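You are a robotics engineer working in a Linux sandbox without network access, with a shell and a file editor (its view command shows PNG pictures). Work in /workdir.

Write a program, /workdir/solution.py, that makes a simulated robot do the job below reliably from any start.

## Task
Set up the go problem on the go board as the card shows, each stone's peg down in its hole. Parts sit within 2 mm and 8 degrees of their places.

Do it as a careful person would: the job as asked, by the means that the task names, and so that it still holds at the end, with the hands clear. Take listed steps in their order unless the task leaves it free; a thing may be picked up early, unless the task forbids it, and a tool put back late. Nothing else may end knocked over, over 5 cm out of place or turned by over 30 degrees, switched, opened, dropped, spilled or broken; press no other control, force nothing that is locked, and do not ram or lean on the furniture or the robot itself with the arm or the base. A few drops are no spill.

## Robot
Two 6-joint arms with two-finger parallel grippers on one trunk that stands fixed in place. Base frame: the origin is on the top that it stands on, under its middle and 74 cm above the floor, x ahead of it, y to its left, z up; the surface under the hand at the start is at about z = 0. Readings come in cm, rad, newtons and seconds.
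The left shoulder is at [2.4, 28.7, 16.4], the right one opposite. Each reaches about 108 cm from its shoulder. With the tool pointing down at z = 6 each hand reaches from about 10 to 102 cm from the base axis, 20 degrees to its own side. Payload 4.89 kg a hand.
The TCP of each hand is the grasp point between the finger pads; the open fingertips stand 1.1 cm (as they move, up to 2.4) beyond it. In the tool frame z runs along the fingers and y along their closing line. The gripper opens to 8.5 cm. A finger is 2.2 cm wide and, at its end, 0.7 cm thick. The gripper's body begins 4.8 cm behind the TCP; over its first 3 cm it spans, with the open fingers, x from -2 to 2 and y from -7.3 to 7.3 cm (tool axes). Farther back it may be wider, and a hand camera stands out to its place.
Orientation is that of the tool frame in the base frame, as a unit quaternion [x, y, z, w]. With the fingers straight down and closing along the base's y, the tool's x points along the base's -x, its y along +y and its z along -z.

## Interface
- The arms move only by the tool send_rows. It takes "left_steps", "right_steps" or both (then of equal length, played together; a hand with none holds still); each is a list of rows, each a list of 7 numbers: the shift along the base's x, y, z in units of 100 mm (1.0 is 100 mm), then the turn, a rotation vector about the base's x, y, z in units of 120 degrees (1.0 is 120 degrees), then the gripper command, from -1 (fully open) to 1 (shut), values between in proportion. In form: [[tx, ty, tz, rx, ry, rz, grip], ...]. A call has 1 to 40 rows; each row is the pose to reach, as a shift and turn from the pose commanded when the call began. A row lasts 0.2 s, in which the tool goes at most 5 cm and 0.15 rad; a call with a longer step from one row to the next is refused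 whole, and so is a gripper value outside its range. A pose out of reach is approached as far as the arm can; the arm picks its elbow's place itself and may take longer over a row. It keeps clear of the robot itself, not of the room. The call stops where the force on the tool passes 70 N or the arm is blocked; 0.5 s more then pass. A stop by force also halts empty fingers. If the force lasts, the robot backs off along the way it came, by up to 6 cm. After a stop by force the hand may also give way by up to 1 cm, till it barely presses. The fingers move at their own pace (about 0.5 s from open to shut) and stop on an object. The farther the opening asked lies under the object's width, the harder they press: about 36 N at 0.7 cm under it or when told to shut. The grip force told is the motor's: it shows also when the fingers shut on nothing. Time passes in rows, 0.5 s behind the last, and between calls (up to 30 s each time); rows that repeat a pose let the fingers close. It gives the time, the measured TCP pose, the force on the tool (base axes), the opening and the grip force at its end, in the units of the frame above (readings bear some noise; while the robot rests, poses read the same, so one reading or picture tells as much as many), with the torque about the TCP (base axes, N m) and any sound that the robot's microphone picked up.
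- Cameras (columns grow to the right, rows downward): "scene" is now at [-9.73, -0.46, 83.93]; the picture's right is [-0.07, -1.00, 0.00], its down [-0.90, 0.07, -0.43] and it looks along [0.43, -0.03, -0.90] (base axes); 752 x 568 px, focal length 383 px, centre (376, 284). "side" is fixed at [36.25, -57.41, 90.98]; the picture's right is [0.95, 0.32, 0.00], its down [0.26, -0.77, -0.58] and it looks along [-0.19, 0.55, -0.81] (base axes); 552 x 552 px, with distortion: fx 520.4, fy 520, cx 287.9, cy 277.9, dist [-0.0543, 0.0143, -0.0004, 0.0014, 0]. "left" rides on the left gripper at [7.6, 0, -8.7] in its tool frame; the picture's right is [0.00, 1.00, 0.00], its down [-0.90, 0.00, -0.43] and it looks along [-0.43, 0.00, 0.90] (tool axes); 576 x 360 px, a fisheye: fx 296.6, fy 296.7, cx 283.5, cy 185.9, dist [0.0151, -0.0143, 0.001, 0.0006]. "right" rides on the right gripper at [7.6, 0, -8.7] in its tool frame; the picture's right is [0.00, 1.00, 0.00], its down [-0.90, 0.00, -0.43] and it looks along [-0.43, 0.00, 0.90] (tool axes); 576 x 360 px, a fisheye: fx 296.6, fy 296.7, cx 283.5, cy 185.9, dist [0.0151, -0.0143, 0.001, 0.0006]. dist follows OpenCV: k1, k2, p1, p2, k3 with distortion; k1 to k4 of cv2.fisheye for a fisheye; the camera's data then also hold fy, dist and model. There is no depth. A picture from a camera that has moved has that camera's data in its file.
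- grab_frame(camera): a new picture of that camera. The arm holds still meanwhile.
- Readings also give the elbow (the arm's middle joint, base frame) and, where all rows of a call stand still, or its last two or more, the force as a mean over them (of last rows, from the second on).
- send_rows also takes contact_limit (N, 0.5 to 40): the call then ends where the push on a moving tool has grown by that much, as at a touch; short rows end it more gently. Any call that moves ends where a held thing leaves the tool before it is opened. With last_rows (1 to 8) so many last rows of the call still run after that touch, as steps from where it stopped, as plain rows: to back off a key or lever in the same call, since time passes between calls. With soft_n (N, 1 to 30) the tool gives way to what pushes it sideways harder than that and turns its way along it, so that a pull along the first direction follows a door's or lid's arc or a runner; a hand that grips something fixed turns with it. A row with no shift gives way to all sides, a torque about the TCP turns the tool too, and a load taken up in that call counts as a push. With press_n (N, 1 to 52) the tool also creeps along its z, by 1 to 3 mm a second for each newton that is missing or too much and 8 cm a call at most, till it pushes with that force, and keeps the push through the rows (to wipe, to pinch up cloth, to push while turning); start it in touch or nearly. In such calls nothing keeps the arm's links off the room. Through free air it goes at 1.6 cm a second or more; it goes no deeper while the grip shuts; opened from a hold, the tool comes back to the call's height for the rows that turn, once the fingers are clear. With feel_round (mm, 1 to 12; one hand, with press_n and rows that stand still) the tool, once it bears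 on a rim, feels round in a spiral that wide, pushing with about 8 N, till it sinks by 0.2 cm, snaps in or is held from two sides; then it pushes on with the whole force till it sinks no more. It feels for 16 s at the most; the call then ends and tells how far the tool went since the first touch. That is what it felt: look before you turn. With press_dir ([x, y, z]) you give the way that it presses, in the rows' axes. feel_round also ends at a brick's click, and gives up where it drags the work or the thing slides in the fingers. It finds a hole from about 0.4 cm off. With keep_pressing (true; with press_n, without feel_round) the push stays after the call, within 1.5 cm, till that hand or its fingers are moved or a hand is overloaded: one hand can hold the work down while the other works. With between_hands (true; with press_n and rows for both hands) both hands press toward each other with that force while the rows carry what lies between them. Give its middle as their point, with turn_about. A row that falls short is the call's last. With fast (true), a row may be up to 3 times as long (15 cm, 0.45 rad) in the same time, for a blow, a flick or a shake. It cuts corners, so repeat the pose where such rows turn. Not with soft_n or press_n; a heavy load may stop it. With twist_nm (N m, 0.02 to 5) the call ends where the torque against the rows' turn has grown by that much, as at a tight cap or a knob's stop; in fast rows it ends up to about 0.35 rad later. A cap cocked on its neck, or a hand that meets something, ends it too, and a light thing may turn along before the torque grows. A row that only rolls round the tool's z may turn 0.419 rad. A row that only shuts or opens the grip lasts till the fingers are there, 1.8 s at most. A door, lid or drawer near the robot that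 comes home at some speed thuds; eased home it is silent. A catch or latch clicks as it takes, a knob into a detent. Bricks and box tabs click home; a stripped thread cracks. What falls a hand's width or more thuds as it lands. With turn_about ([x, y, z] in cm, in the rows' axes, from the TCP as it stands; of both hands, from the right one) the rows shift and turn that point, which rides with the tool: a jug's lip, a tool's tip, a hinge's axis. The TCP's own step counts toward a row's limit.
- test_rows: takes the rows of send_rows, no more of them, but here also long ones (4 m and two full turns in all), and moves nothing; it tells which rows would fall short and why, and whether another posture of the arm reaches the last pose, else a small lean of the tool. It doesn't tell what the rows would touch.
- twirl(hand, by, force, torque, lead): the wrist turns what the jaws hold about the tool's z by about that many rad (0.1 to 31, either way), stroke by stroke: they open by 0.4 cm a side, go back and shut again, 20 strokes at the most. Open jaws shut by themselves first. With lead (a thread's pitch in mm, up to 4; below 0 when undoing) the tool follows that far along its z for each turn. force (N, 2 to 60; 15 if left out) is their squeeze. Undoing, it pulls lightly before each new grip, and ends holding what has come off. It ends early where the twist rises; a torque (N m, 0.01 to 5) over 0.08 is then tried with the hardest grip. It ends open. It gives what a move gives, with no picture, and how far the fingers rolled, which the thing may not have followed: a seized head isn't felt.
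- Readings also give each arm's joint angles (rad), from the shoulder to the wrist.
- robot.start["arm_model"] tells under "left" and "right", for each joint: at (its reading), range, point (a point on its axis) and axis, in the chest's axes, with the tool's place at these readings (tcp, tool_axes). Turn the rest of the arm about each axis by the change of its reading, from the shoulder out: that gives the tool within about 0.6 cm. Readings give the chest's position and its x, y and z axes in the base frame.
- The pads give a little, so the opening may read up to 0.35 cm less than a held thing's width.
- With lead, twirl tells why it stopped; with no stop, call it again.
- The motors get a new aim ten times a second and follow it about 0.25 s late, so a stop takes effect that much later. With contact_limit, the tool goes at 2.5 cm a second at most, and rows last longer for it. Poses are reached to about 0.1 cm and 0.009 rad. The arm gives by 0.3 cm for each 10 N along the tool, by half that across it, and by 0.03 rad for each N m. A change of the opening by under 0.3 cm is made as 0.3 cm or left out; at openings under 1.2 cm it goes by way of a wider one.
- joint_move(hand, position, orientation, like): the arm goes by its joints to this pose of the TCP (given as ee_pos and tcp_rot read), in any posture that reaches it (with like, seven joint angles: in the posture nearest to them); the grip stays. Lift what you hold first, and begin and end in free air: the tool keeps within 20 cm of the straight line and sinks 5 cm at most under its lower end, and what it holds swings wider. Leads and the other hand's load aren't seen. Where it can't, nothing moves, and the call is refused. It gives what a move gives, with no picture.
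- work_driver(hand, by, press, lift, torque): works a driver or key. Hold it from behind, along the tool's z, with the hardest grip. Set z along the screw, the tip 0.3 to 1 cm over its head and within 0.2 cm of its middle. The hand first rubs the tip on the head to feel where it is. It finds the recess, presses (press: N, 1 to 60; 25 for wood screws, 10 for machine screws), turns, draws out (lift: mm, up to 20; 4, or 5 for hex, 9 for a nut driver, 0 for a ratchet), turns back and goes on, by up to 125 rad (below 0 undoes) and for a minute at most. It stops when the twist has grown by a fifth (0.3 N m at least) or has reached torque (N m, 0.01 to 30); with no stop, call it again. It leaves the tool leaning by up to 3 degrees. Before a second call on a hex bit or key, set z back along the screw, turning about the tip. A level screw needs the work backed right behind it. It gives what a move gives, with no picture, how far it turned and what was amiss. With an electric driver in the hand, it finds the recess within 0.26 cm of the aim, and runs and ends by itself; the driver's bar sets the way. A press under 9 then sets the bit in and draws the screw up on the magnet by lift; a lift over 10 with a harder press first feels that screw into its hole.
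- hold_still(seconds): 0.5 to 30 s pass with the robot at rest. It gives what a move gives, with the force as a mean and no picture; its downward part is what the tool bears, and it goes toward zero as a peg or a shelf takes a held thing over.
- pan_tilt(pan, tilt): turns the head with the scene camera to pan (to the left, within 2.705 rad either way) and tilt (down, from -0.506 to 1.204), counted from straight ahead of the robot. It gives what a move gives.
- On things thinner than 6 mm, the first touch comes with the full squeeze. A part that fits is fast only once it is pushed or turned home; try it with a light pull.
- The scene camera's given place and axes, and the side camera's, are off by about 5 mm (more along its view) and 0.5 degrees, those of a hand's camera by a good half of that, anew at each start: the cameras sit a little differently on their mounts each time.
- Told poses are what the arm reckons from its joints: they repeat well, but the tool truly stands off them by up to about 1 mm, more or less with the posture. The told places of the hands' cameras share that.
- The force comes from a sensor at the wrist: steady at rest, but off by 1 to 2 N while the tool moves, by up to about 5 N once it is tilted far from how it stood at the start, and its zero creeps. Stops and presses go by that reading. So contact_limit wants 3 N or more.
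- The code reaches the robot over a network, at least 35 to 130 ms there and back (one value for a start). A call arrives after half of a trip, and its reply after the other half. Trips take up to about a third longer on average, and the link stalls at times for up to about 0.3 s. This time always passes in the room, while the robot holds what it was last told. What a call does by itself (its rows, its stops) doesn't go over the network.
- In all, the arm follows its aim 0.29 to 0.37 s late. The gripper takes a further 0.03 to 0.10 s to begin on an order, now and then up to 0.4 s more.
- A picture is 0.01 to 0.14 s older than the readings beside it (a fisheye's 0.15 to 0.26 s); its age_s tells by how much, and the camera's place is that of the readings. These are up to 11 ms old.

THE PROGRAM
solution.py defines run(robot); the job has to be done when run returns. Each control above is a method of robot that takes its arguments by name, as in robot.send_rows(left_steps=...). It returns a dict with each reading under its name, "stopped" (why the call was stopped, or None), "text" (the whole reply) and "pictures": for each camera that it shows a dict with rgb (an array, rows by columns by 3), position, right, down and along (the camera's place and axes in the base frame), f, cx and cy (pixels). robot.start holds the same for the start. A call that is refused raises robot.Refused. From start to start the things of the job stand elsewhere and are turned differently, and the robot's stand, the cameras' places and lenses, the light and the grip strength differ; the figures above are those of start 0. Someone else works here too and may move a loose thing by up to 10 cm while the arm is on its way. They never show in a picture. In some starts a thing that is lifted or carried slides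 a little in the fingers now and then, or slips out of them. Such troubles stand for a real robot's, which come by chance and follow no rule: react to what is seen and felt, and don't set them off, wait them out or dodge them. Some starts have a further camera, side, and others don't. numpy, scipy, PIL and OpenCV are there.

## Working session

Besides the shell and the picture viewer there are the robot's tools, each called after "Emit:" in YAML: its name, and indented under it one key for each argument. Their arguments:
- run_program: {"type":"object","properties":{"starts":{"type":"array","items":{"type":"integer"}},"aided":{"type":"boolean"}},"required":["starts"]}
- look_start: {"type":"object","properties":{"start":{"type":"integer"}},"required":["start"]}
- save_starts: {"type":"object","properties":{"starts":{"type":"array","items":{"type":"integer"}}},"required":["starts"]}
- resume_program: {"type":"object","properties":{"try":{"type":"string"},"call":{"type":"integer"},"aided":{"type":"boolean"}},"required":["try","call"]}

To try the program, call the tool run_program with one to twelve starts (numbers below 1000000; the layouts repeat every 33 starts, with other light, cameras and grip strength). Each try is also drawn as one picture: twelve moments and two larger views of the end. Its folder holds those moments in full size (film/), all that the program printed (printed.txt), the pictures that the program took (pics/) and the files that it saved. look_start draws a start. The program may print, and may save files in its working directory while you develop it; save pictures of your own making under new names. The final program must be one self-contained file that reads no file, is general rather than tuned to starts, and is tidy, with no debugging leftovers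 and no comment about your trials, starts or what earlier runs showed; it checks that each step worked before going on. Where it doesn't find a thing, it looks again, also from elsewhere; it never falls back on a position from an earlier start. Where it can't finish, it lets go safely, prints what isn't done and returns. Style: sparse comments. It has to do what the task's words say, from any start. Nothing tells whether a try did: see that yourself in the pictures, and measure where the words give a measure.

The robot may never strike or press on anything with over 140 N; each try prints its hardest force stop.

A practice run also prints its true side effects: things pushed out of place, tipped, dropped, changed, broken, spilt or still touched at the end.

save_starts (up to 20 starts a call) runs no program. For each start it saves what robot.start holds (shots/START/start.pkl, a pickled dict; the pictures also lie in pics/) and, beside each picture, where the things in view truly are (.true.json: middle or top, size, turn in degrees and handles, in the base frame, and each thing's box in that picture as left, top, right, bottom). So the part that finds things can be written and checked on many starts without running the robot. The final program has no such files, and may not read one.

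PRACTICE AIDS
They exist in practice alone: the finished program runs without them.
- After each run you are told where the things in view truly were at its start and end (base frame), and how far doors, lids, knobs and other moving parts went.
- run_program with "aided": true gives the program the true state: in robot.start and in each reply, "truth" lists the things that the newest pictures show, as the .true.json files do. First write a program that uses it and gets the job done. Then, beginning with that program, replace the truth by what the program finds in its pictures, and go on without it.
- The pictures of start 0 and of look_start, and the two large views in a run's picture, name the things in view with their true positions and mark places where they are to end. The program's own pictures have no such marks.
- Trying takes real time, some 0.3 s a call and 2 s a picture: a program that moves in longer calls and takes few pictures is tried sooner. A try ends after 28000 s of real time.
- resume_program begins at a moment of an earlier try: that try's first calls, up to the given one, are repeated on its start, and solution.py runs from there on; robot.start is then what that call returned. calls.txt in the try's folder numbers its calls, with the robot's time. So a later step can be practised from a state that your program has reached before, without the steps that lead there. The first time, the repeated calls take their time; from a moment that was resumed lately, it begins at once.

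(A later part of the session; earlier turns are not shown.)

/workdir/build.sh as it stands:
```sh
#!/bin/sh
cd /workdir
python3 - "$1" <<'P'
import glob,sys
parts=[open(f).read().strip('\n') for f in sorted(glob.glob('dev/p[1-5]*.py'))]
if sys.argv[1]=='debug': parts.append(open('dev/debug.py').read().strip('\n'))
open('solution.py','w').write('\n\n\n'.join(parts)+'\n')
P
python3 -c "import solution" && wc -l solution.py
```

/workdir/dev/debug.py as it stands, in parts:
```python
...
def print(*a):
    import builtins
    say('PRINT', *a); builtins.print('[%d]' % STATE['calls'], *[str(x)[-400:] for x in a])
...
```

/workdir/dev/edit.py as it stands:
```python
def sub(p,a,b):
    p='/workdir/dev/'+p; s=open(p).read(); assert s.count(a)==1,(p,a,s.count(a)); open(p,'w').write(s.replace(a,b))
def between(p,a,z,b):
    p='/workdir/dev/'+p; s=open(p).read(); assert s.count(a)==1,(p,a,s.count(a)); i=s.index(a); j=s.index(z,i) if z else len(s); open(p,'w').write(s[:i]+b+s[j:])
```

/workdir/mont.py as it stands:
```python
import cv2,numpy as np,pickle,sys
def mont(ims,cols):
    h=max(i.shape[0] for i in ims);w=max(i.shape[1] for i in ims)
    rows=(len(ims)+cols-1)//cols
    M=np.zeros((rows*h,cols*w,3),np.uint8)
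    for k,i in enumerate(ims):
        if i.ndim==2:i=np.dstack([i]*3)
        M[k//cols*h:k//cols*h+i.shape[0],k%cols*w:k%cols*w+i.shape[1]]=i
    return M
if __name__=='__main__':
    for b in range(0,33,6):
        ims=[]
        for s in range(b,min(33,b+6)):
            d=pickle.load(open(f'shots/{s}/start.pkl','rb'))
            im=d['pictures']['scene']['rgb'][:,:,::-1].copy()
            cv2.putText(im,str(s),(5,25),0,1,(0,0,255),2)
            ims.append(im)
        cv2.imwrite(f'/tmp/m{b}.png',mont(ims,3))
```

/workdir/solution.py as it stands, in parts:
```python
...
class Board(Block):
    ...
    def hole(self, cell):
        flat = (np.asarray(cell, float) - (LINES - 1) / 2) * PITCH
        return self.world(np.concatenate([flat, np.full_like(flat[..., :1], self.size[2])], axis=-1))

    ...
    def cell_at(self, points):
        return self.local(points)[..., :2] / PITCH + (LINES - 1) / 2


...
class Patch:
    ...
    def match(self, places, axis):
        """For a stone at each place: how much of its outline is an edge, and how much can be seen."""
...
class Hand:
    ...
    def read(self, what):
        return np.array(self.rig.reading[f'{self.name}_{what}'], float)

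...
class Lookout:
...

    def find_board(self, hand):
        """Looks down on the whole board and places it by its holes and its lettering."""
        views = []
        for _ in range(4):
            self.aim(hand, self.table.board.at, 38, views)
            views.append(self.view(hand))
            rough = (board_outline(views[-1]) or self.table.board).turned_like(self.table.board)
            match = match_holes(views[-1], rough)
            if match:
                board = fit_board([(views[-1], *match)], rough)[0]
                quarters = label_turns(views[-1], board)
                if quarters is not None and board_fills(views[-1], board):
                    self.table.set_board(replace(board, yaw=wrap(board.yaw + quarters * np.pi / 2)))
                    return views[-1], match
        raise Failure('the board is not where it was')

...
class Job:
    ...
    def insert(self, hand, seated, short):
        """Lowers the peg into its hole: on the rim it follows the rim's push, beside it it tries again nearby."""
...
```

```bash
cd /workdir && cp solution.py dev/solution_018.py && grep -n "def find_board" dev/p*.py && python3 - <<'E'
exec(open('dev/edit.py').read())
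import glob
f=[p for p in glob.glob('dev/p[1-5]*.py') if 'def find_board' in open(p).read()][0][4:]
sub(f,"""                    return views[-1], match
""","""                    return views[-1], (np.round(self.table.board.cell_at(board.hole(match[0]))), match[1])
""")
E
./build.sh; diff dev/solution_018.py solution.py
python3 - <<'E'
import sys; sys.path.insert(0,'/workdir')
import cv2,glob
from mont import mont
fs=sorted(glob.glob('/workdir/runs/018_start1173/pics/*.png'),key=lambda f:int(f.split('/')[-1].split('_')[0]))
print(len(fs)); print([f.split('/')[-1][:-4] for f in fs])
ims=[]
for f in fs:
    n=int(f.split('/')[-1].split('_')[0])
    if 57<=n<=225:
        im=cv2.resize(cv2.imread(f),None,fx=.55,fy=.55,interpolation=cv2.INTER_AREA); cv2.putText(im,f.split('/')[-1][:-4],(3,14),0,.5,(0,0,255),1); ims.append(im)
cv2.imwrite('/tmp/m1173.png',mont(ims,6))
E
```

```text
dev/p5_job.py:97:    def find_board(self, hand):
1743 solution.py
1339c1339
<                     return views[-1], match
---
>                     return views[-1], (np.round(self.table.board.cell_at(board.hole(match[0]))), match[1])
141
['000_scene', '000_left', '000_right', '000_side', '008_scene', '011_left', '015_left', '018_left', '022_left', '025_left', '029_left', '032_left', '036_scene', '039_right', '043_right', '046_right', '050_right', '053_right', '057_right', '060_right', '064_right', '067_right', '073_left', '077_left', '080_left', '084_left', '087_left', '091_left', '094_left', '098_left', '101_left', '106_left', '110_left', '115_left', '120_left', '128_left', '131_left', '141_left', '148_right', '152_right', '156_right', '164_right', '170_right', '173_right', '177_right', '181_right', '189_right', '195_right', '200_left', '204_left', '207_left', '210_left', '213_left', '217_left',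 '221_left', '225_left', '233_left', '236_left', '240_left', '249_left', '255_right', '258_right', '263_right', '271_right', '278_right', '285_left', '288_left', '291_left', '294_left', '297_left', '300_left', '304_left', '307_left', '310_left', '313_left', '316_left', '319_scene', '322_left', '325_left', '328_left', '331_left', '336_left', '340_left', '347_left', '350_left', '354_left', '357_left', '360_left', '367_left', '371_left', '374_left', '377_left', '381_left', '389_left', '392_left', '395_left', '404_left', '410_right', '413_right', '416_right', '419_right', '422_right', '425_right', '429_right', '437_right', '440_right', '443_right', '450_right', '456_left', '459_left', '463_left', '470_left', '473_left', '477_left', '480_left', '483_left', '490_left', '497_right', '500_right', '505_right', '514_right', '521_right', '524_right', '527_right', '530_right', '533_right', '538_left', '542_left', '545_left', '548_left', '551_left', '554_left', '557_left', '560_left', '563_left', '566_left', '571_left', '574_left', '577_left', '580_left', '583_left']
```

View /tmp/m1173.png

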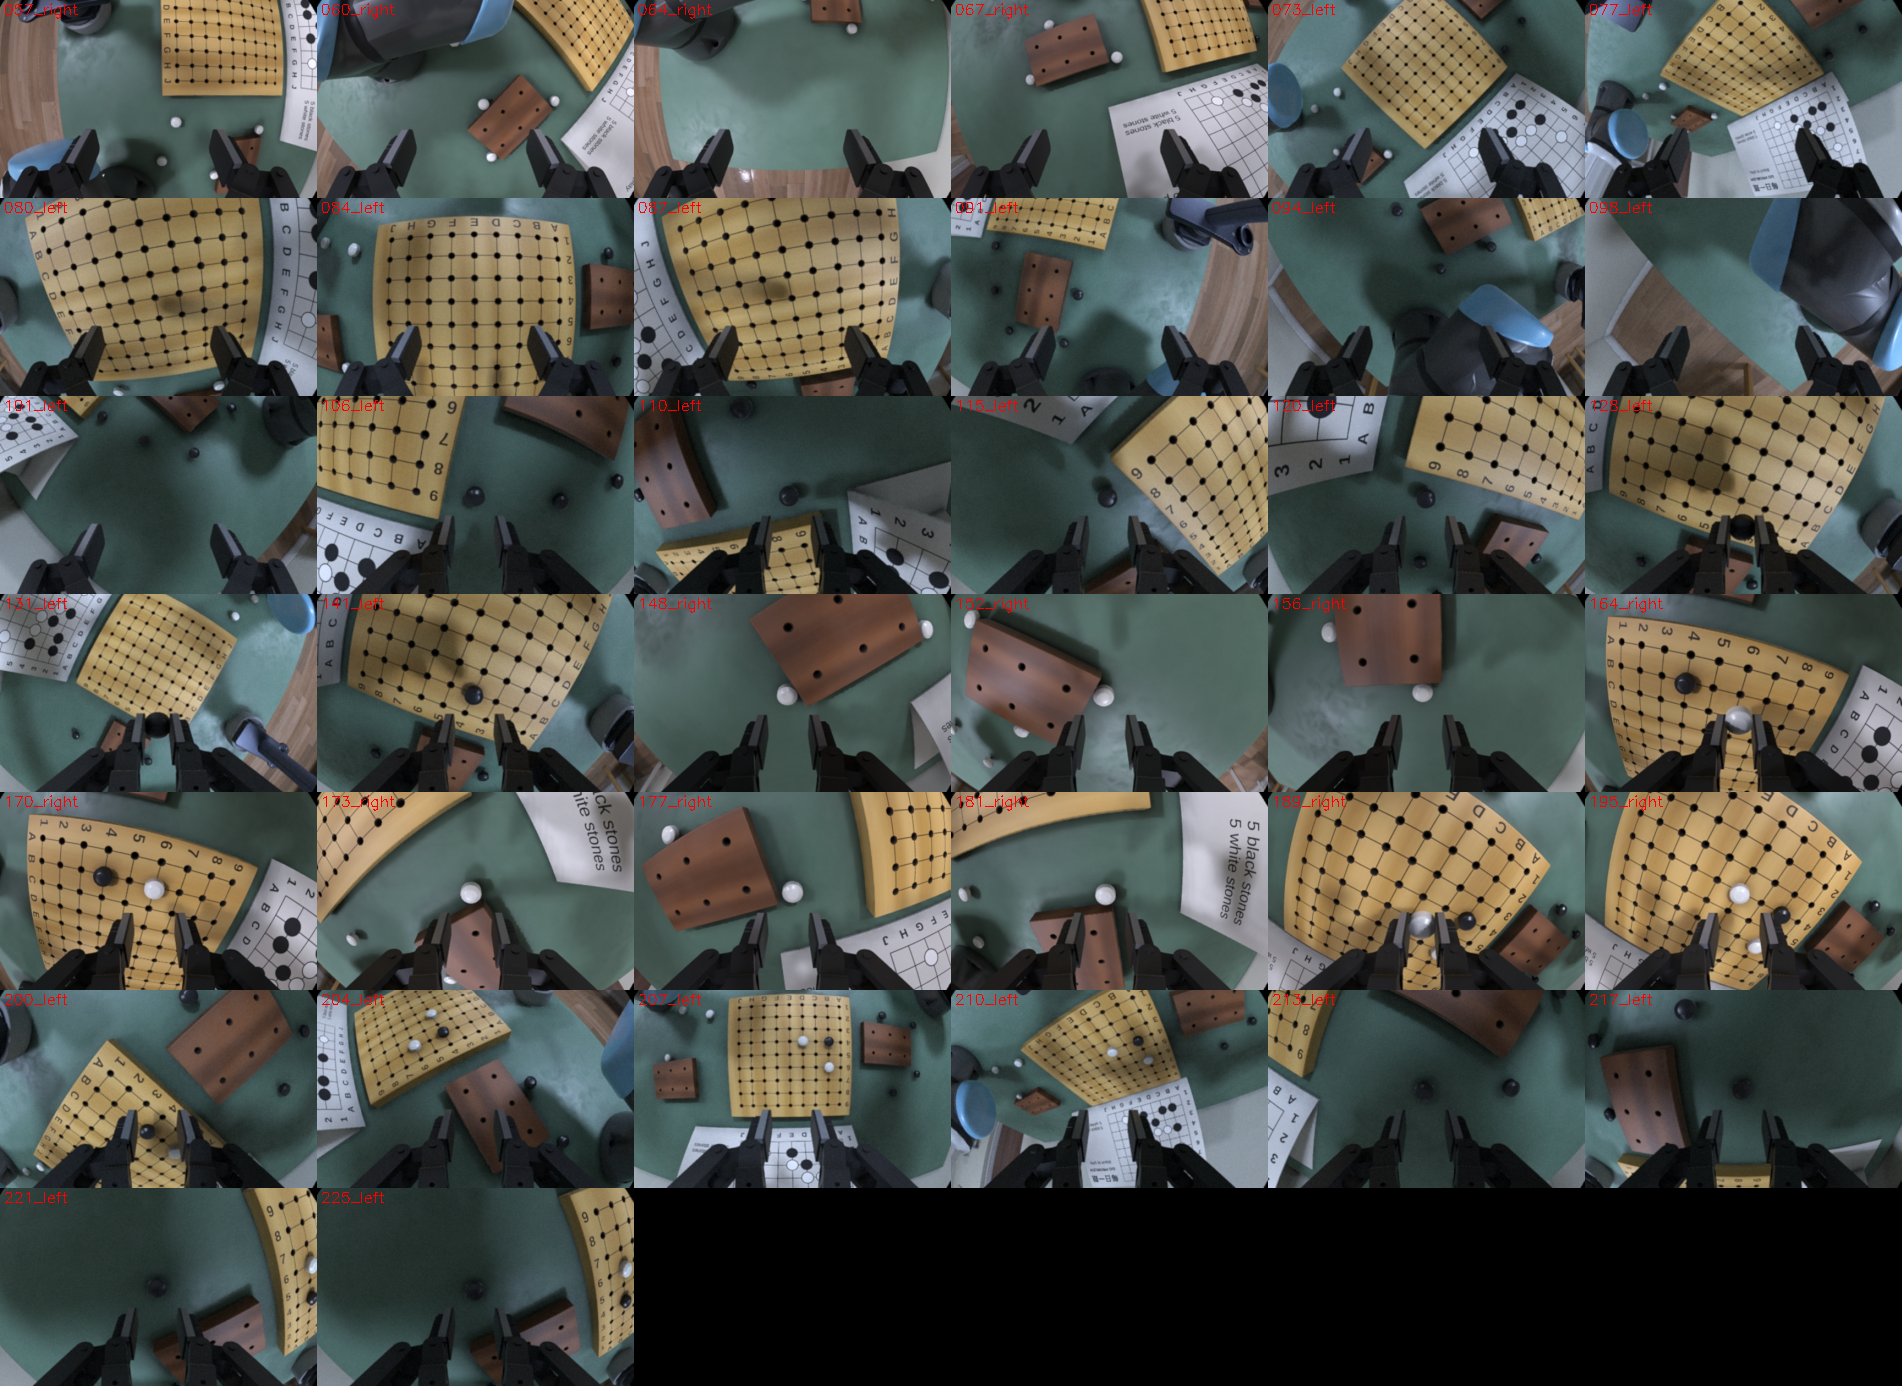

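```bash
cd /workdir && for d in runs/018_*; do echo "$d: $(sort $d/printed.txt | uniq -c | tr '\n' ';' | tr -s ' ')  calls $(wc -l < $d/calls.txt) t=$(tail -1 $d/calls.txt | cut -d' ' -f2)"; done; cat dev/debug.py; cat dev/chk.py
```

```text
runs/018_start1001:  1 All 10 stones are in their holes.; 1 Trying again: the stone is no longer there.;  calls 389 t=501.3
runs/018_start1035:  1 All 10 stones are in their holes.; 1 Trying again: the fingers did not get the stone by its rim.;  calls 419 t=553.5
runs/018_start1069:  1 All 10 stones are in their holes.; 4 Trying again: the stone is no longer there.;  calls 354 t=402.7
runs/018_start1103:  1 All 10 stones are in their holes.; 1 Trying again: the fingers did not get the stone by its rim.;  calls 419 t=542.1
runs/018_start1138:  1 All 10 stones are in their holes.; 1 Trying again: the arm fell short.;  calls 369 t=511.4
runs/018_start1173:  1 All 10 stones are in their holes.; 1 Looking again: the views of the left camera do not agree.; 5 Trying again: the stone is no longer there.;  calls 537 t=679.4
runs/018_start1207:  1 All 10 stones are in their holes.; 1 Looking again: the views of the left camera do not agree.; 1 Trying again: the stone is no longer there.;  calls 438 t=584.8
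runs/018_start1241:  1 All 10 stones are in their holes.; 2 Trying again: the stone slipped out.;  calls 475 t=601.3
runs/018_start1278:  1 All 10 stones are in their holes.;  calls 323 t=409.9
runs/018_start1312:  1 All 10 stones are in their holes.;  calls 311 t=393.3
runs/018_start1347:  1 All 10 stones are in their holes.; 1 Trying again: the stone is no longer there.; 1 Trying again: the stone slipped out.;  calls 458 t=627.5
runs/018_start1386:  1 All 10 stones are in their holes.; 2 Trying again: the stone is no longer there.;  calls 357 t=471.1


import pickle, time, traceback
np.set_printoptions(precision=2, suppress=True, linewidth=200)
TIMES = {}; LOG = []; EVENTS = []; STATE = dict(truth=[], calls=0)
def say(*a):
    EVENTS.append('[%d/%d] ' % (STATE['calls'], len(LOG)) + ' '.join(str(x) for x in a))
def print(*a):
    import builtins
    say('PRINT', *a); builtins.print('[%d]' % STATE['calls'], *[str(x)[-400:] for x in a])
class Spy:
    def __init__(self, robot): self._r = robot
    def __getattr__(self, k):
        v = getattr(self._r, k)
        if k in ('start', 'Refused'): return v
        def f(**kw):
            STATE['calls'] += 1
            t0 = time.time(); r = v(**kw)
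            key = k + ('/limit' if 'contact_limit' in kw else '/press' if 'press_n' in kw else '')
            e = TIMES.setdefault(key, [0, 0, 0]); e[0] += 1; e[1] += time.time() - t0
            if 't' in r: e[2] += r['t'] - STATE.get('t', 0); STATE['t'] = r['t']
            if k == 'test_rows' and 'short' in r['text']: say('  refused', r['text'][:150])
            if k == 'grab_frame': STATE['truth'] = r.get('truth') or []
            sounds = {a: b for a, b in r.items() if 'sound' in a or 'heard' in a}
            if sounds or r.get('stopped') and 'as much as was asked' not in r['stopped']:
                say('  STOP', (r.get('stopped') or '')[:200], sounds)
            return r
        return f
def tr_near(at):
    c = [t for t in STATE['truth'] if 'stone' in t['name']]
    if not c: return ''
    t = min(c, key=lambda t: np.linalg.norm(np.array(t['centre']) - at))
    return 'truth %s %s t%s' % (t['name'][:5], t['centre'], t['tilt'])
def desc(s): return '%s %s t%d y%d cell%s' % (s.colour, s.at, round(s.tilt / DEG), s.yaw / DEG, s.cell)
def wrapm(cls, name, before=None, after=None):
    old = getattr(cls, name)
    def new(self, *a, **k):
        if before: before(self, *a, **k)
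        r = old(self, *a, **k)
        if after: after(self, r, *a, **k)
        return r
    setattr(cls, name, new)
def _view(self, v, hand=None):
    LOG.append(dict(tag=STATE.get('tag'), cam=hand.name if hand else 'scene', pic=v.picture, mount=hand.mount if hand else np.zeros(6), truth=STATE['truth'],
                    read={k: x for k, x in self.rig.reading.items() if k not in ('pictures', 'truth', 'arm_model')}, target=STATE.get('target'),
                    grip=hand and hand.grip and tuple(hand.grip), table=dict(blocks=[(b.at, b.yaw, b.size) for b in self.table.blocks], card=self.table.card and (self.table.card.at, self.table.card.yaw), stones=[dict(s.__dict__) for s in self.table.stones])))
wrapm(Lookout, 'view', after=_view)
def tag(t): return lambda *a, **k: STATE.update(tag=t)
for c, n in ((Lookout, 'overview'), (Lookout, 'calibrate'), (Lookout, 'read_card'), (Job, 'sweep'), (Job, 'look_over_board'), (Job, 'put'), (Job, 'insert'), (Job, 'inspect'), (Job, 'recover'), (Job, 'search')):
    wrapm(c, n, before=tag(n))
wrapm(Lookout, 'measure', before=lambda s, h, st: (STATE.update(tag='measure', target=st.at.copy()), say('measure', h.name, desc(st))), after=lambda s, r, h, st: say('  is', desc(st), len(r or ()), tr_near(st.at)))
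_fs = fit_stone
def fit_stone(p, s):
    r = _fs(p, s); say('  fits', ' '.join('%d:%.2f' % (round(f.tilt / DEG), c) for c, f in r)); return r
_pm = plan_move
def plan_move(*a):
    t0 = time.process_time(); p = _pm(*a)
    if not p: say('  no plan %.0fs' % (time.process_time() - t0))
    else: say('  plan c%.1f %s idle%d y%d p%d off%s h%.1f o%.1f -> %s y%d p%d o%.1f s%.2f' % (p.cost, p.hand.name, abs(p.idle.yaw / DEG), p.take.yaw / DEG, round(p.take.pitch / DEG), p.grip.offset, p.grip.hold, p.take.opening, p.leave.stone.cell or round(p.leave.stone.tilt / DEG), p.leave.yaw / DEG, round(p.leave.pitch / DEG), p.leave.opening, p.leave.short), '%.0fs' % (time.process_time() - t0))
    return p
wrapm(Job, 'pick', before=tag('pick'), after=lambda s, r, p, *a: say('  picked at', p.take.stone.at, 'op %.2f' % p.hand.opening))
def _ins(self, h, seated, short):
    STATE['seated'] = seated; at = h.pose.at + h.pose.axes @ h.grip.offset
    say('  held', at, tr_near(at), 'op %.2f' % h.opening)
_insert = Job.insert
def insert(self, *a):
    _ins(self, *a)
    try: _insert(self, *a)
    finally: STATE.pop('seated')
Job.insert = insert
wrapm(Job, 'check_hold', before=lambda s, h: 'seated' in STATE and say('  peck', (h.pose.at - STATE['seated'].at) @ turn(STATE['seated'].yaw), 'F', h.read('contact_force') @ turn(STATE['seated'].yaw)))
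def _seated(self, r, st, view):
    if STATE['tag'] == 'insert' or not st.cell: say('  left', desc(st), tr_near(st.at))
wrapm(Job, 'check_seated', after=_seated)
wrapm(Hand, 'follow', after=lambda h, r, rows, *a, **k: r and 'as much as was asked' not in r and say('  FOLLOW', r[:60], h.name, h.pose.as_row(), rows[-1]))
wrapm(Hand, 'lower', after=lambda h, r, g, lim: r and 'seated' not in STATE and say('  touched', h.pose.at - g.at, h.read('contact_force')))
wrapm(Stone, 'doubt', before=lambda s: s.cell and say('  DOUBT', desc(s)))
wrapm(Job, 'other_place', after=lambda s, r, p, holes: say('  other place', holes, desc(r.stone)))
wrapm(Job, 'prepare', after=lambda s, r: say('prepared', len(s.problem), len(s.table.racks), '\n     '.join(desc(t) + ' n%d' % t.sightings for t in s.table.stones)))
_run = run
def run(robot):
    t0 = time.time()
    try: _run(Spy(robot))
    except Exception:
        print(traceback.format_exc())
    finally:
        print('calls', STATE['calls'], 'pics', len(LOG), 'real %.0f' % (time.time() - t0), 'cpu %.0f' % time.process_time())
        say({k: np.round(v).astype(int).tolist() for k, v in TIMES.items()})
        open('events.txt', 'w').write('\n'.join(EVENTS) + '\n')
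        pickle.dump(dict(log=LOG, start={k: v for k, v in robot.start.items() if k != 'pictures'}), open('log.pkl', 'wb'))
exec(open('/workdir/dev/lib.py').read())
for f in sorted(glob.glob(f'/workdir/runs/{sys.argv[1]}*/log.pkl')):
    D=pickle.load(open(f,'rb')); l=next(l for l in D['log'][::-1] if sum('go stone' in t['name'] for t in l['truth'])>=10 or l is D['log'][-6]); T=truth_table(l['truth'])
    got={tuple(np.round(T.board.cell_at(s.at)).astype(int).tolist()):s.colour for s in T.stones}
    err=max(np.linalg.norm(s.at-T.board.hole(np.round(T.board.cell_at(s.at)))-.2*UP) for s in T.stones)
    print(f.split('/')[-2],got==PROBLEM,'err %.2f'%err,'tilt',max(round(s.tilt/DEG) for s in T.stones),end=' | ')
```

```bash
cd /workdir && ./build.sh debug
```

```text
1833 solution.py
```

Emit:
run_program:
  starts: [1173,1069,1035,1103]
  aided: true

```text
start 1173: the program ran to its end; ended at 539 s after 430 calls; force stops 0; side effects: none; picture: runs/019_start1173/film.png
truly, at the start (base frame, cm): go board middle [29.2, -3.8, 1.4], turned -89.0 degrees; black go stone middle [39.9, 13.5, 1.1], turned -173.0 degrees; black go stone middle [18.7, 30.7, 1.1], turned -115.0 degrees; black go stone middle [37.9, 23.6, 1.1], turned -32.0 degrees; black go stone middle [17.9, 19.6, 1.1], turned -99.0 degrees; black go stone middle [32.5, 32.1, 1.1], turned -128.0 degrees; white go stone middle [38.3, -25.8, 1.1], turned -119.0 degrees; white go stone middle [18.2, -23.3, 1.1], turned 163.0 degrees; white go stone middle [15.5, -32.2, 1.1], turned 176.0 degrees; white go stone middle [37.5, -43.6, 1.1], turned -19.0 degrees; white go stone middle [28.1, -36.9, 1.1], turned -8.0 degrees; go problem card middle [56.5, -8.7, 13.3], turned -89.0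 degrees; stone rack middle [34.1, -35.1, 1.2], turned -88.0 degrees; stone rack middle [25.5, 21.0, 1.2], turned -90.0 degrees
truly, at the end (base frame, cm): go board middle [29.2, -3.8, 1.4], turned -89.0 degrees; black go stone middle [20.7, 1.7, 3.0], turned 171.0 degrees; black go stone middle [20.8, -3.9, 3.0], turned 131.0 degrees; black go stone middle [26.3, 4.6, 3.0], turned 43.0 degrees; black go stone middle [23.6, -1.1, 3.0], turned -100.0 degrees; black go stone middle [20.7, 4.5, 3.0], turned -165.0 degrees; white go stone middle [26.3, 1.8, 3.0], turned -96.0 degrees; white go stone middle [26.3, -1.0, 3.0], turned -172.0 degrees; white go stone middle [23.5, -3.8, 3.0], turned -168.0 degrees; white go stone middle [31.8, 4.6, 3.0], turned -64.0 degrees; white go stone middle [20.9, -9.5, 3.0], turned 118.0 degrees; stone rack middle [34.1, -35.1, 1.2], turned -88.0 degrees
[297] Trying again: the stone is no longer there.
[430] All 10 stones are in their holes.
[430] calls 430 pics 105 real 1738 cpu 51

start 1069: the program ran to its end; ended at 382 s after 323 calls; force stops 0; side effects: none; picture: runs/019_start1069/film.png
truly, at the start (base frame, cm): go board middle [33.7, -16.4, 1.4], turned -85.0 degrees; black go stone middle [17.0, 9.0, 1.1], turned 180.0 degrees; black go stone middle [28.6, 2.5, 1.1], turned -145.0 degrees; black go stone middle [14.3, -7.4, 1.1], turned 119.0 degrees; black go stone middle [14.3, 14.6, 1.1], turned -45.0 degrees; black go stone middle [23.3, 24.2, 1.1], turned 115.0 degrees; white go stone middle [13.2, -14.4, 1.1], turned -95.0 degrees; white go stone middle [13.8, -22.4, 1.1], turned 129.0 degrees; white go stone middle [23.8, -55.8, 1.1], turned -100.0 degrees; white go stone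 middle [19.9, -50.6, 1.1], turned 69.0 degrees; white go stone middle [27.6, -50.7, 1.1], turned -50.0 degrees; go problem card middle [60.4, -15.0, 13.3], turned -90.0 degrees; stone rack middle [35.5, 8.5, 1.2], turned -92.0 degrees
truly, at the end (base frame, cm): go board middle [33.7, -16.4, 1.4], turned -85.0 degrees; black go stone middle [27.9, -14.1, 3.0], turned 156.0 degrees; black go stone middle [30.2, -8.3, 3.0], turned 131.0 degrees; black go stone middle [24.6, -8.8, 3.0], turned 112.0 degrees; black go stone middle [25.3, -17.1, 3.0], turned 67.0 degrees; black go stone middle [24.8, -11.5, 3.0], turned 69.0 degrees; white go stone middle [30.7, -13.9, 3.0], turned -119.0 degrees; white go stone middle [25.8, -22.7, 3.0], turned 130.0 degrees; white go stone middle [35.8, -7.8, 3.0], turned -56.0 degrees; white go stone middle [28.2, -16.9, 3.0], turned 142.0 degrees; white go stone middle [30.5, -11.1, 3.0], turned -28.0 degrees
[67] Trying again: the stone is no longer there.
[323] All 10 stones are in their holes.
[323] calls 323 pics 76 real 1227 cpu 39

start 1035: the program ran to its end; ended at 427 s after 331 calls; force stops 0; side effects: none; picture: runs/019_start1035/film.png
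truly, at the start (base frame, cm): go board middle [34.5, 4.6, 1.4], turned -93.0 degrees; black go stone middle [22.1, 42.0, 1.1], turned 25.0 degrees; black go stone middle [29.4, 43.3, 1.1], turned 131.0 degrees; black go stone middle [33.5, 31.0, 1.1], turned -107.0 degrees; black go stone middle [35.3, 40.6, 1.1], turned 116.0 degrees; black go stone middle [27.3, 34.0, 1.1], turned 145.0 degrees; white go stone middle [13.8, -18.2, 1.1], turned -106.0 degrees; white go stone middle [34.3, -21.8, 1.1], turned -93.0 degrees; white go stone middle [29.6, -29.8, 1.1], turned -151.0 degrees; white go stone middle [18.3, -20.3, 1.1], turned 103.0 degrees; white go stone middle [23.4, -33.5, 1.1], turned -128.0 degrees; go problem card middle [60.4, 5.0, 13.3], turned -90.0 degrees; stone rack middle [20.4, 29.4, 1.2], turned -94.0 degrees; stone rack middle [24.5, -21.1, 1.2], turned -84.0 degrees
truly, at the end (base frame, cm): go board middle [34.5, 4.6, 1.4], turned -93.0 degrees; black go stone middle [26.4, 13.3, 3.0], turned -39.0 degrees; black go stone middle [32.1, 13.1, 3.0], turned 42.0 degrees; black go stone middle [26.4, 10.6, 3.0], turned -144.0 degrees; black go stone middle [29.0, 7.7, 3.0], turned 7.0 degrees; black go stone middle [26.1, 4.9, 3.0], turned -28.0 degrees; white go stone middle [31.8, 7.5, 3.0], turned -120.0 degrees; white go stone middle [28.9, 4.8, 3.0], turned -47.0 degrees; white go stone middle [25.8, -0.6, 3.0], turned -85.0 degrees; white go stone middle [32.0, 10.3, 3.0], turned 6.0 degrees; white go stone middle [37.7, 12.8, 3.0], turned 153.0 degrees
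[331] All 10 stones are in their holes.
[331] calls 331 pics 77 real 1369 cpu 52

start 1103: the program ran to its end; ended at 478 s after 382 calls; force stops 0; side effects: none; picture: runs/019_start1103/film.png
truly, at the start (base frame, cm): go board middle [33.4, 5.0, 1.4], turned -90.0 degrees; black go stone middle [14.4, 12.4, 1.1], turned -44.0 degrees; black go stone middle [15.8, 2.3, 1.1], turned -50.0 degrees; black go stone middle [13.3, 25.8, 1.1], turned 60.0 degrees; black go stone middle [24.2, 42.0, 1.1], turned -147.0 degrees; black go stone middle [33.1, 23.7, 1.1], turned 104.0 degrees; white go stone middle [38.3, -12.8, 1.1], turned 42.0 degrees; white go stone middle [22.6, -31.9, 1.1], turned -109.0 degrees; white go stone middle [37.4, -33.4, 1.0], turned 84.0 degrees; white go stone middle [26.8, -16.2, 1.0], turned 66.0 degrees; white go stone middle [13.2, -3.5, 1.1], turned -44.0 degrees; go problem card middle [59.4, 6.2, 13.3], turned -89.0 degrees; stone rack middle [31.9, -25.3, 1.2], turned -99.0 degrees
truly, at the end (base frame, cm): go board middle [33.4, 5.0, 1.4], turned -90.0 degrees; black go stone middle [25.0, 5.0, 3.0], turned -69.0 degrees; black go stone middle [30.6, 13.4, 3.0], turned 10.0 degrees; black go stone middle [27.8, 7.8, 3.0], turned -17.0 degrees; black go stone middle [25.0, 13.4, 3.0], turned -155.0 degrees; black go stone middle [25.0, 10.6, 3.0], turned 30.0 degrees; white go stone middle [36.2, 13.4, 3.0], turned 65.0 degrees; white go stone middle [27.8, 5.0, 3.0], turned -57.0 degrees; white go stone middle [25.0, -0.6, 3.0], turned 123.0 degrees; white go stone middle [30.6, 7.8, 3.0], turned -34.0 degrees; white go stone middle [30.6, 10.6, 3.0], turned -51.0 degrees
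[382] All 10 stones are in their holes.
[382] calls 382 pics 88 real 1497 cpu 60
```

```bash
cd /workdir && ./build.sh && python3 dev/chk.py 019; echo; for s in 1173 1069; do grep -B4 -A1 "no longer" runs/019_start$s/events.txt | cut -c1-200; grep -A14 prepared runs/019_start$s/events.txt | cut -c1-120; done; grep -h -E "held|peck" runs/019_start1035/events.txt | cut -c1-160 | head -40; grep -c peck runs/019_*/events.txt;  grep -c held runs/019_*/events.txt
```

```text
1743 solution.py
019_start1035 True err 0.20 tilt 0 | 019_start1069 True err 0.08 tilt 0 | 019_start1103 True err 0.00 tilt 0 | 019_start1173 True err 0.14 tilt 0 | 
[287/71]   held [26.31 -1.    7.72] truth white [26.3, 1.8, 3.0] t0 op 2.07
[289/71]   peck [0.02 0.01 0.19] F [ 0.71  0.39 -0.3 ]
[292/72]   left white [26.4  -1.04  3.28] t0 y0 cell(3, 3) truth white [26.3, -1.0, 3.0] t0
[294/72] measure left black [27.6   9.7   3.98] t0 y0 cellNone
[297/73] PRINT Trying again: the stone is no longer there.
[306/76] measure left black [18.14 19.71  1.1 ] t0 y0 cellNone
[69/21] prepared 10 2 black [18.14 19.71  1.1 ] t0 y0 cellNone n2
     black [18.48 30.8   1.1 ] t0 y0 cellNone n3
     black [32.58 32.3   1.1 ] t0 y0 cellNone n3
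     black [39.94 13.37  1.1 ] t0 y0 cellNone n2
     black [37.84 23.57  1.1 ] t0 y0 cellNone n2
     white [ 18.22 -23.47   1.1 ] t0 y0 cellNone n1
     white [ 15.52 -32.47   1.1 ] t0 y0 cellNone n1
     white [ 38.32 -25.82   1.1 ] t0 y0 cellNone n3
     white [ 37.71 -43.48   1.1 ] t0 y0 cellNone n3
     white [ 28.19 -37.08   1.1 ] t0 y0 cellNone n1
[70/21] measure right white [ 38.32 -25.82   1.1 ] t0 y0 cellNone
[76/23]   fits 0:0.77 49:0.48 180:0.39 90:0.35
[76/23]   is white [ 38.33 -25.9    1.3 ] t0 y0 cellNone 2 truth white [38.3, -25.8, 1.1] t0
[76/23]   plan c0.5 right idle25 y263 p0 off[0.   0.   1.99] h1.0 o3.2 -> (2, 3) y-74 p0 o3.2 s0.15 0s
[84/24]   picked at [ 38.29 -25.9    1.3 ] op 2.07
     white [ 19.72 -50.53   1.1 ] t0 y0 cellNone n1
     white [ 23.77 -55.78   1.1 ] t0 y0 cellNone n2
     black [37.31 -2.27  3.87] t0 y0 cellNone n1
[64/19] measure right black [37.31 -2.27  3.87] t0 y0 cellNone
[67/20] PRINT Trying again: the stone is no longer there.
[73/22] measure right white [ 27.52 -50.53   1.1 ] t0 y0 cellNone
[63/19] prepared 10 2 black [17.16  9.04  1.1 ] t0 y0 cellNone n2
     black [23.14 24.17  1.1 ] t0 y0 cellNone n3
     black [14.46 14.74  1.1 ] t0 y0 cellNone n2
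     black [29.01  2.59  1.1 ] t0 y0 cellNone n2
     white [ 13.62 -22.4    1.1 ] t0 y0 cellNone n1
     white [ 13.17 -14.3    1.1 ] t0 y0 cellNone n1
     black [14.22 -7.25  1.1 ] t0 y0 cellNone n1
     white [ 27.52 -50.53   1.1 ] t0 y0 cellNone n3
     white [ 19.72 -50.53   1.1 ] t0 y0 cellNone n1
     white [ 23.77 -55.78   1.1 ] t0 y0 cellNone n2
     black [37.31 -2.27  3.87] t0 y0 cellNone n1
[64/19] measure right black [37.31 -2.27  3.87] t0 y0 cellNone
[67/20] PRINT Trying again: the stone is no longer there.
[73/22] measure right white [ 27.52 -50.53   1.1 ] t0 y0 cellNone
[79/24]   fits 0:0.73 49:0.44 180:0.37 90:0.35
[87/24]   held [31.88 12.99  7.7 ] truth black [31.9, 13.0, 7.4] t0 op 2.08
[89/24]   peck [ 0.   -0.06  0.07] F [ 3.48 -1.82  0.2 ]
[112/30]   held [26.38 10.49  7.54] truth black [26.3, 10.6, 7.3] t0 op 2.08
[114/30]   peck [-0.01 -0.    0.18] F [-0.83  0.97  1.8 ]
[137/36]   held [29.06  7.54  7.53] truth black [29.1, 7.5, 7.3] t0 op 2.08
[139/36]   peck [ 0.03 -0.01  0.65] F [0.34 1.38 0.6 ]
[140/36]   peck [ 0.03 -0.01  0.65] F [2.51 0.31 5.9 ]
[141/36]   peck [ 0.04 -0.02  0.64] F [2.51 0.31 6.1 ]
[142/36]   peck [ 0.11 -0.12  0.42] F [0.48 1.56 0.5 ]
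[166/41]   held [37.73 12.7   7.66] truth white [37.8, 12.6, 7.4] t0 op 2.08
[168/41]   peck [-0.08 -0.03  0.36] F [-1.09  1.43  1.7 ]
[188/46]   held [28.85  4.77  7.54] truth white [28.9, 4.8, 7.3] t0 op 2.08
[190/46]   peck [ 0.01 -0.03  0.87] F [0.28 0.51 1.1 ]
[191/46]   peck [0.03 0.03 0.8 ] F [0.22 1.81 3.9 ]
[192/46]   peck [0.07 0.08 0.76] F [-0.39  1.98  4.2 ]
[193/46]   peck [0.02 0.06 0.6 ] F [2.44 1.42 2.  ]
[194/46]   peck [0.05 0.09 0.39] F [0.68 0.43 1.2 ]
[223/53]   held [26.5  13.33  7.54] truth black [26.5, 13.4, 7.3] t0 op 2.08
[225/53]   peck [0.05 0.01 0.62] F [ 0.43 -0.68 -0.2 ]
[226/53]   peck [0.02 0.01 0.38] F [ 1.48 -3.94  1.1 ]
[247/58]   held [26.09  4.99  7.62] truth black [26.1, 5.0, 7.4] t0 op 2.08
[249/58]   peck [-0.02 -0.01  0.31] F [-1.96  0.55  0.5 ]
[271/63]   held [25.79 -0.62  7.59] truth white [25.7, -0.6, 7.4] t0 op 2.08
[273/63]   peck [-0.02 -0.    0.19] F [ 0.53 -0.11  0.9 ]
[293/68]   held [31.85  7.52  7.52] truth white [31.8, 7.5, 7.3] t0 op 2.08
[295/68]   peck [0.01 0.07 0.32] F [1.07 3.12 1.4 ]
[315/73]   held [31.98 10.18  7.6 ] truth white [32.0, 10.2, 7.4] t0 op 2.08
[317/73]   peck [0.03 0.09 0.22] F [-0.36  3.39  2.7 ]
runs/019_start1035/events.txt:18
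runs/019_start1069/events.txt:17
runs/019_start1103/events.txt:14
runs/019_start1173/events.txt:16
runs/019_start1035/events.txt:10
runs/019_start1069/events.txt:10
runs/019_start1103/events.txt:10
runs/019_start1173/events.txt:10
```

```bash
cd /workdir && md5sum solution.py && wc -l solution.py && grep -cE "truth|pickle" solution.py; awk 'length>120' solution.py | wc -l; python3 -c "print([s%33 for s in (2014,2048,2082,2116,2150,2184,2218,2252,2286,2320,2358,2393)])"
```

```text
c2d831280759bf4ad5cdeab8eda00b57  solution.py
1743 solution.py
0
0
[1, 2, 3, 4, 5, 6, 7, 8, 9, 10, 15, 17]
```

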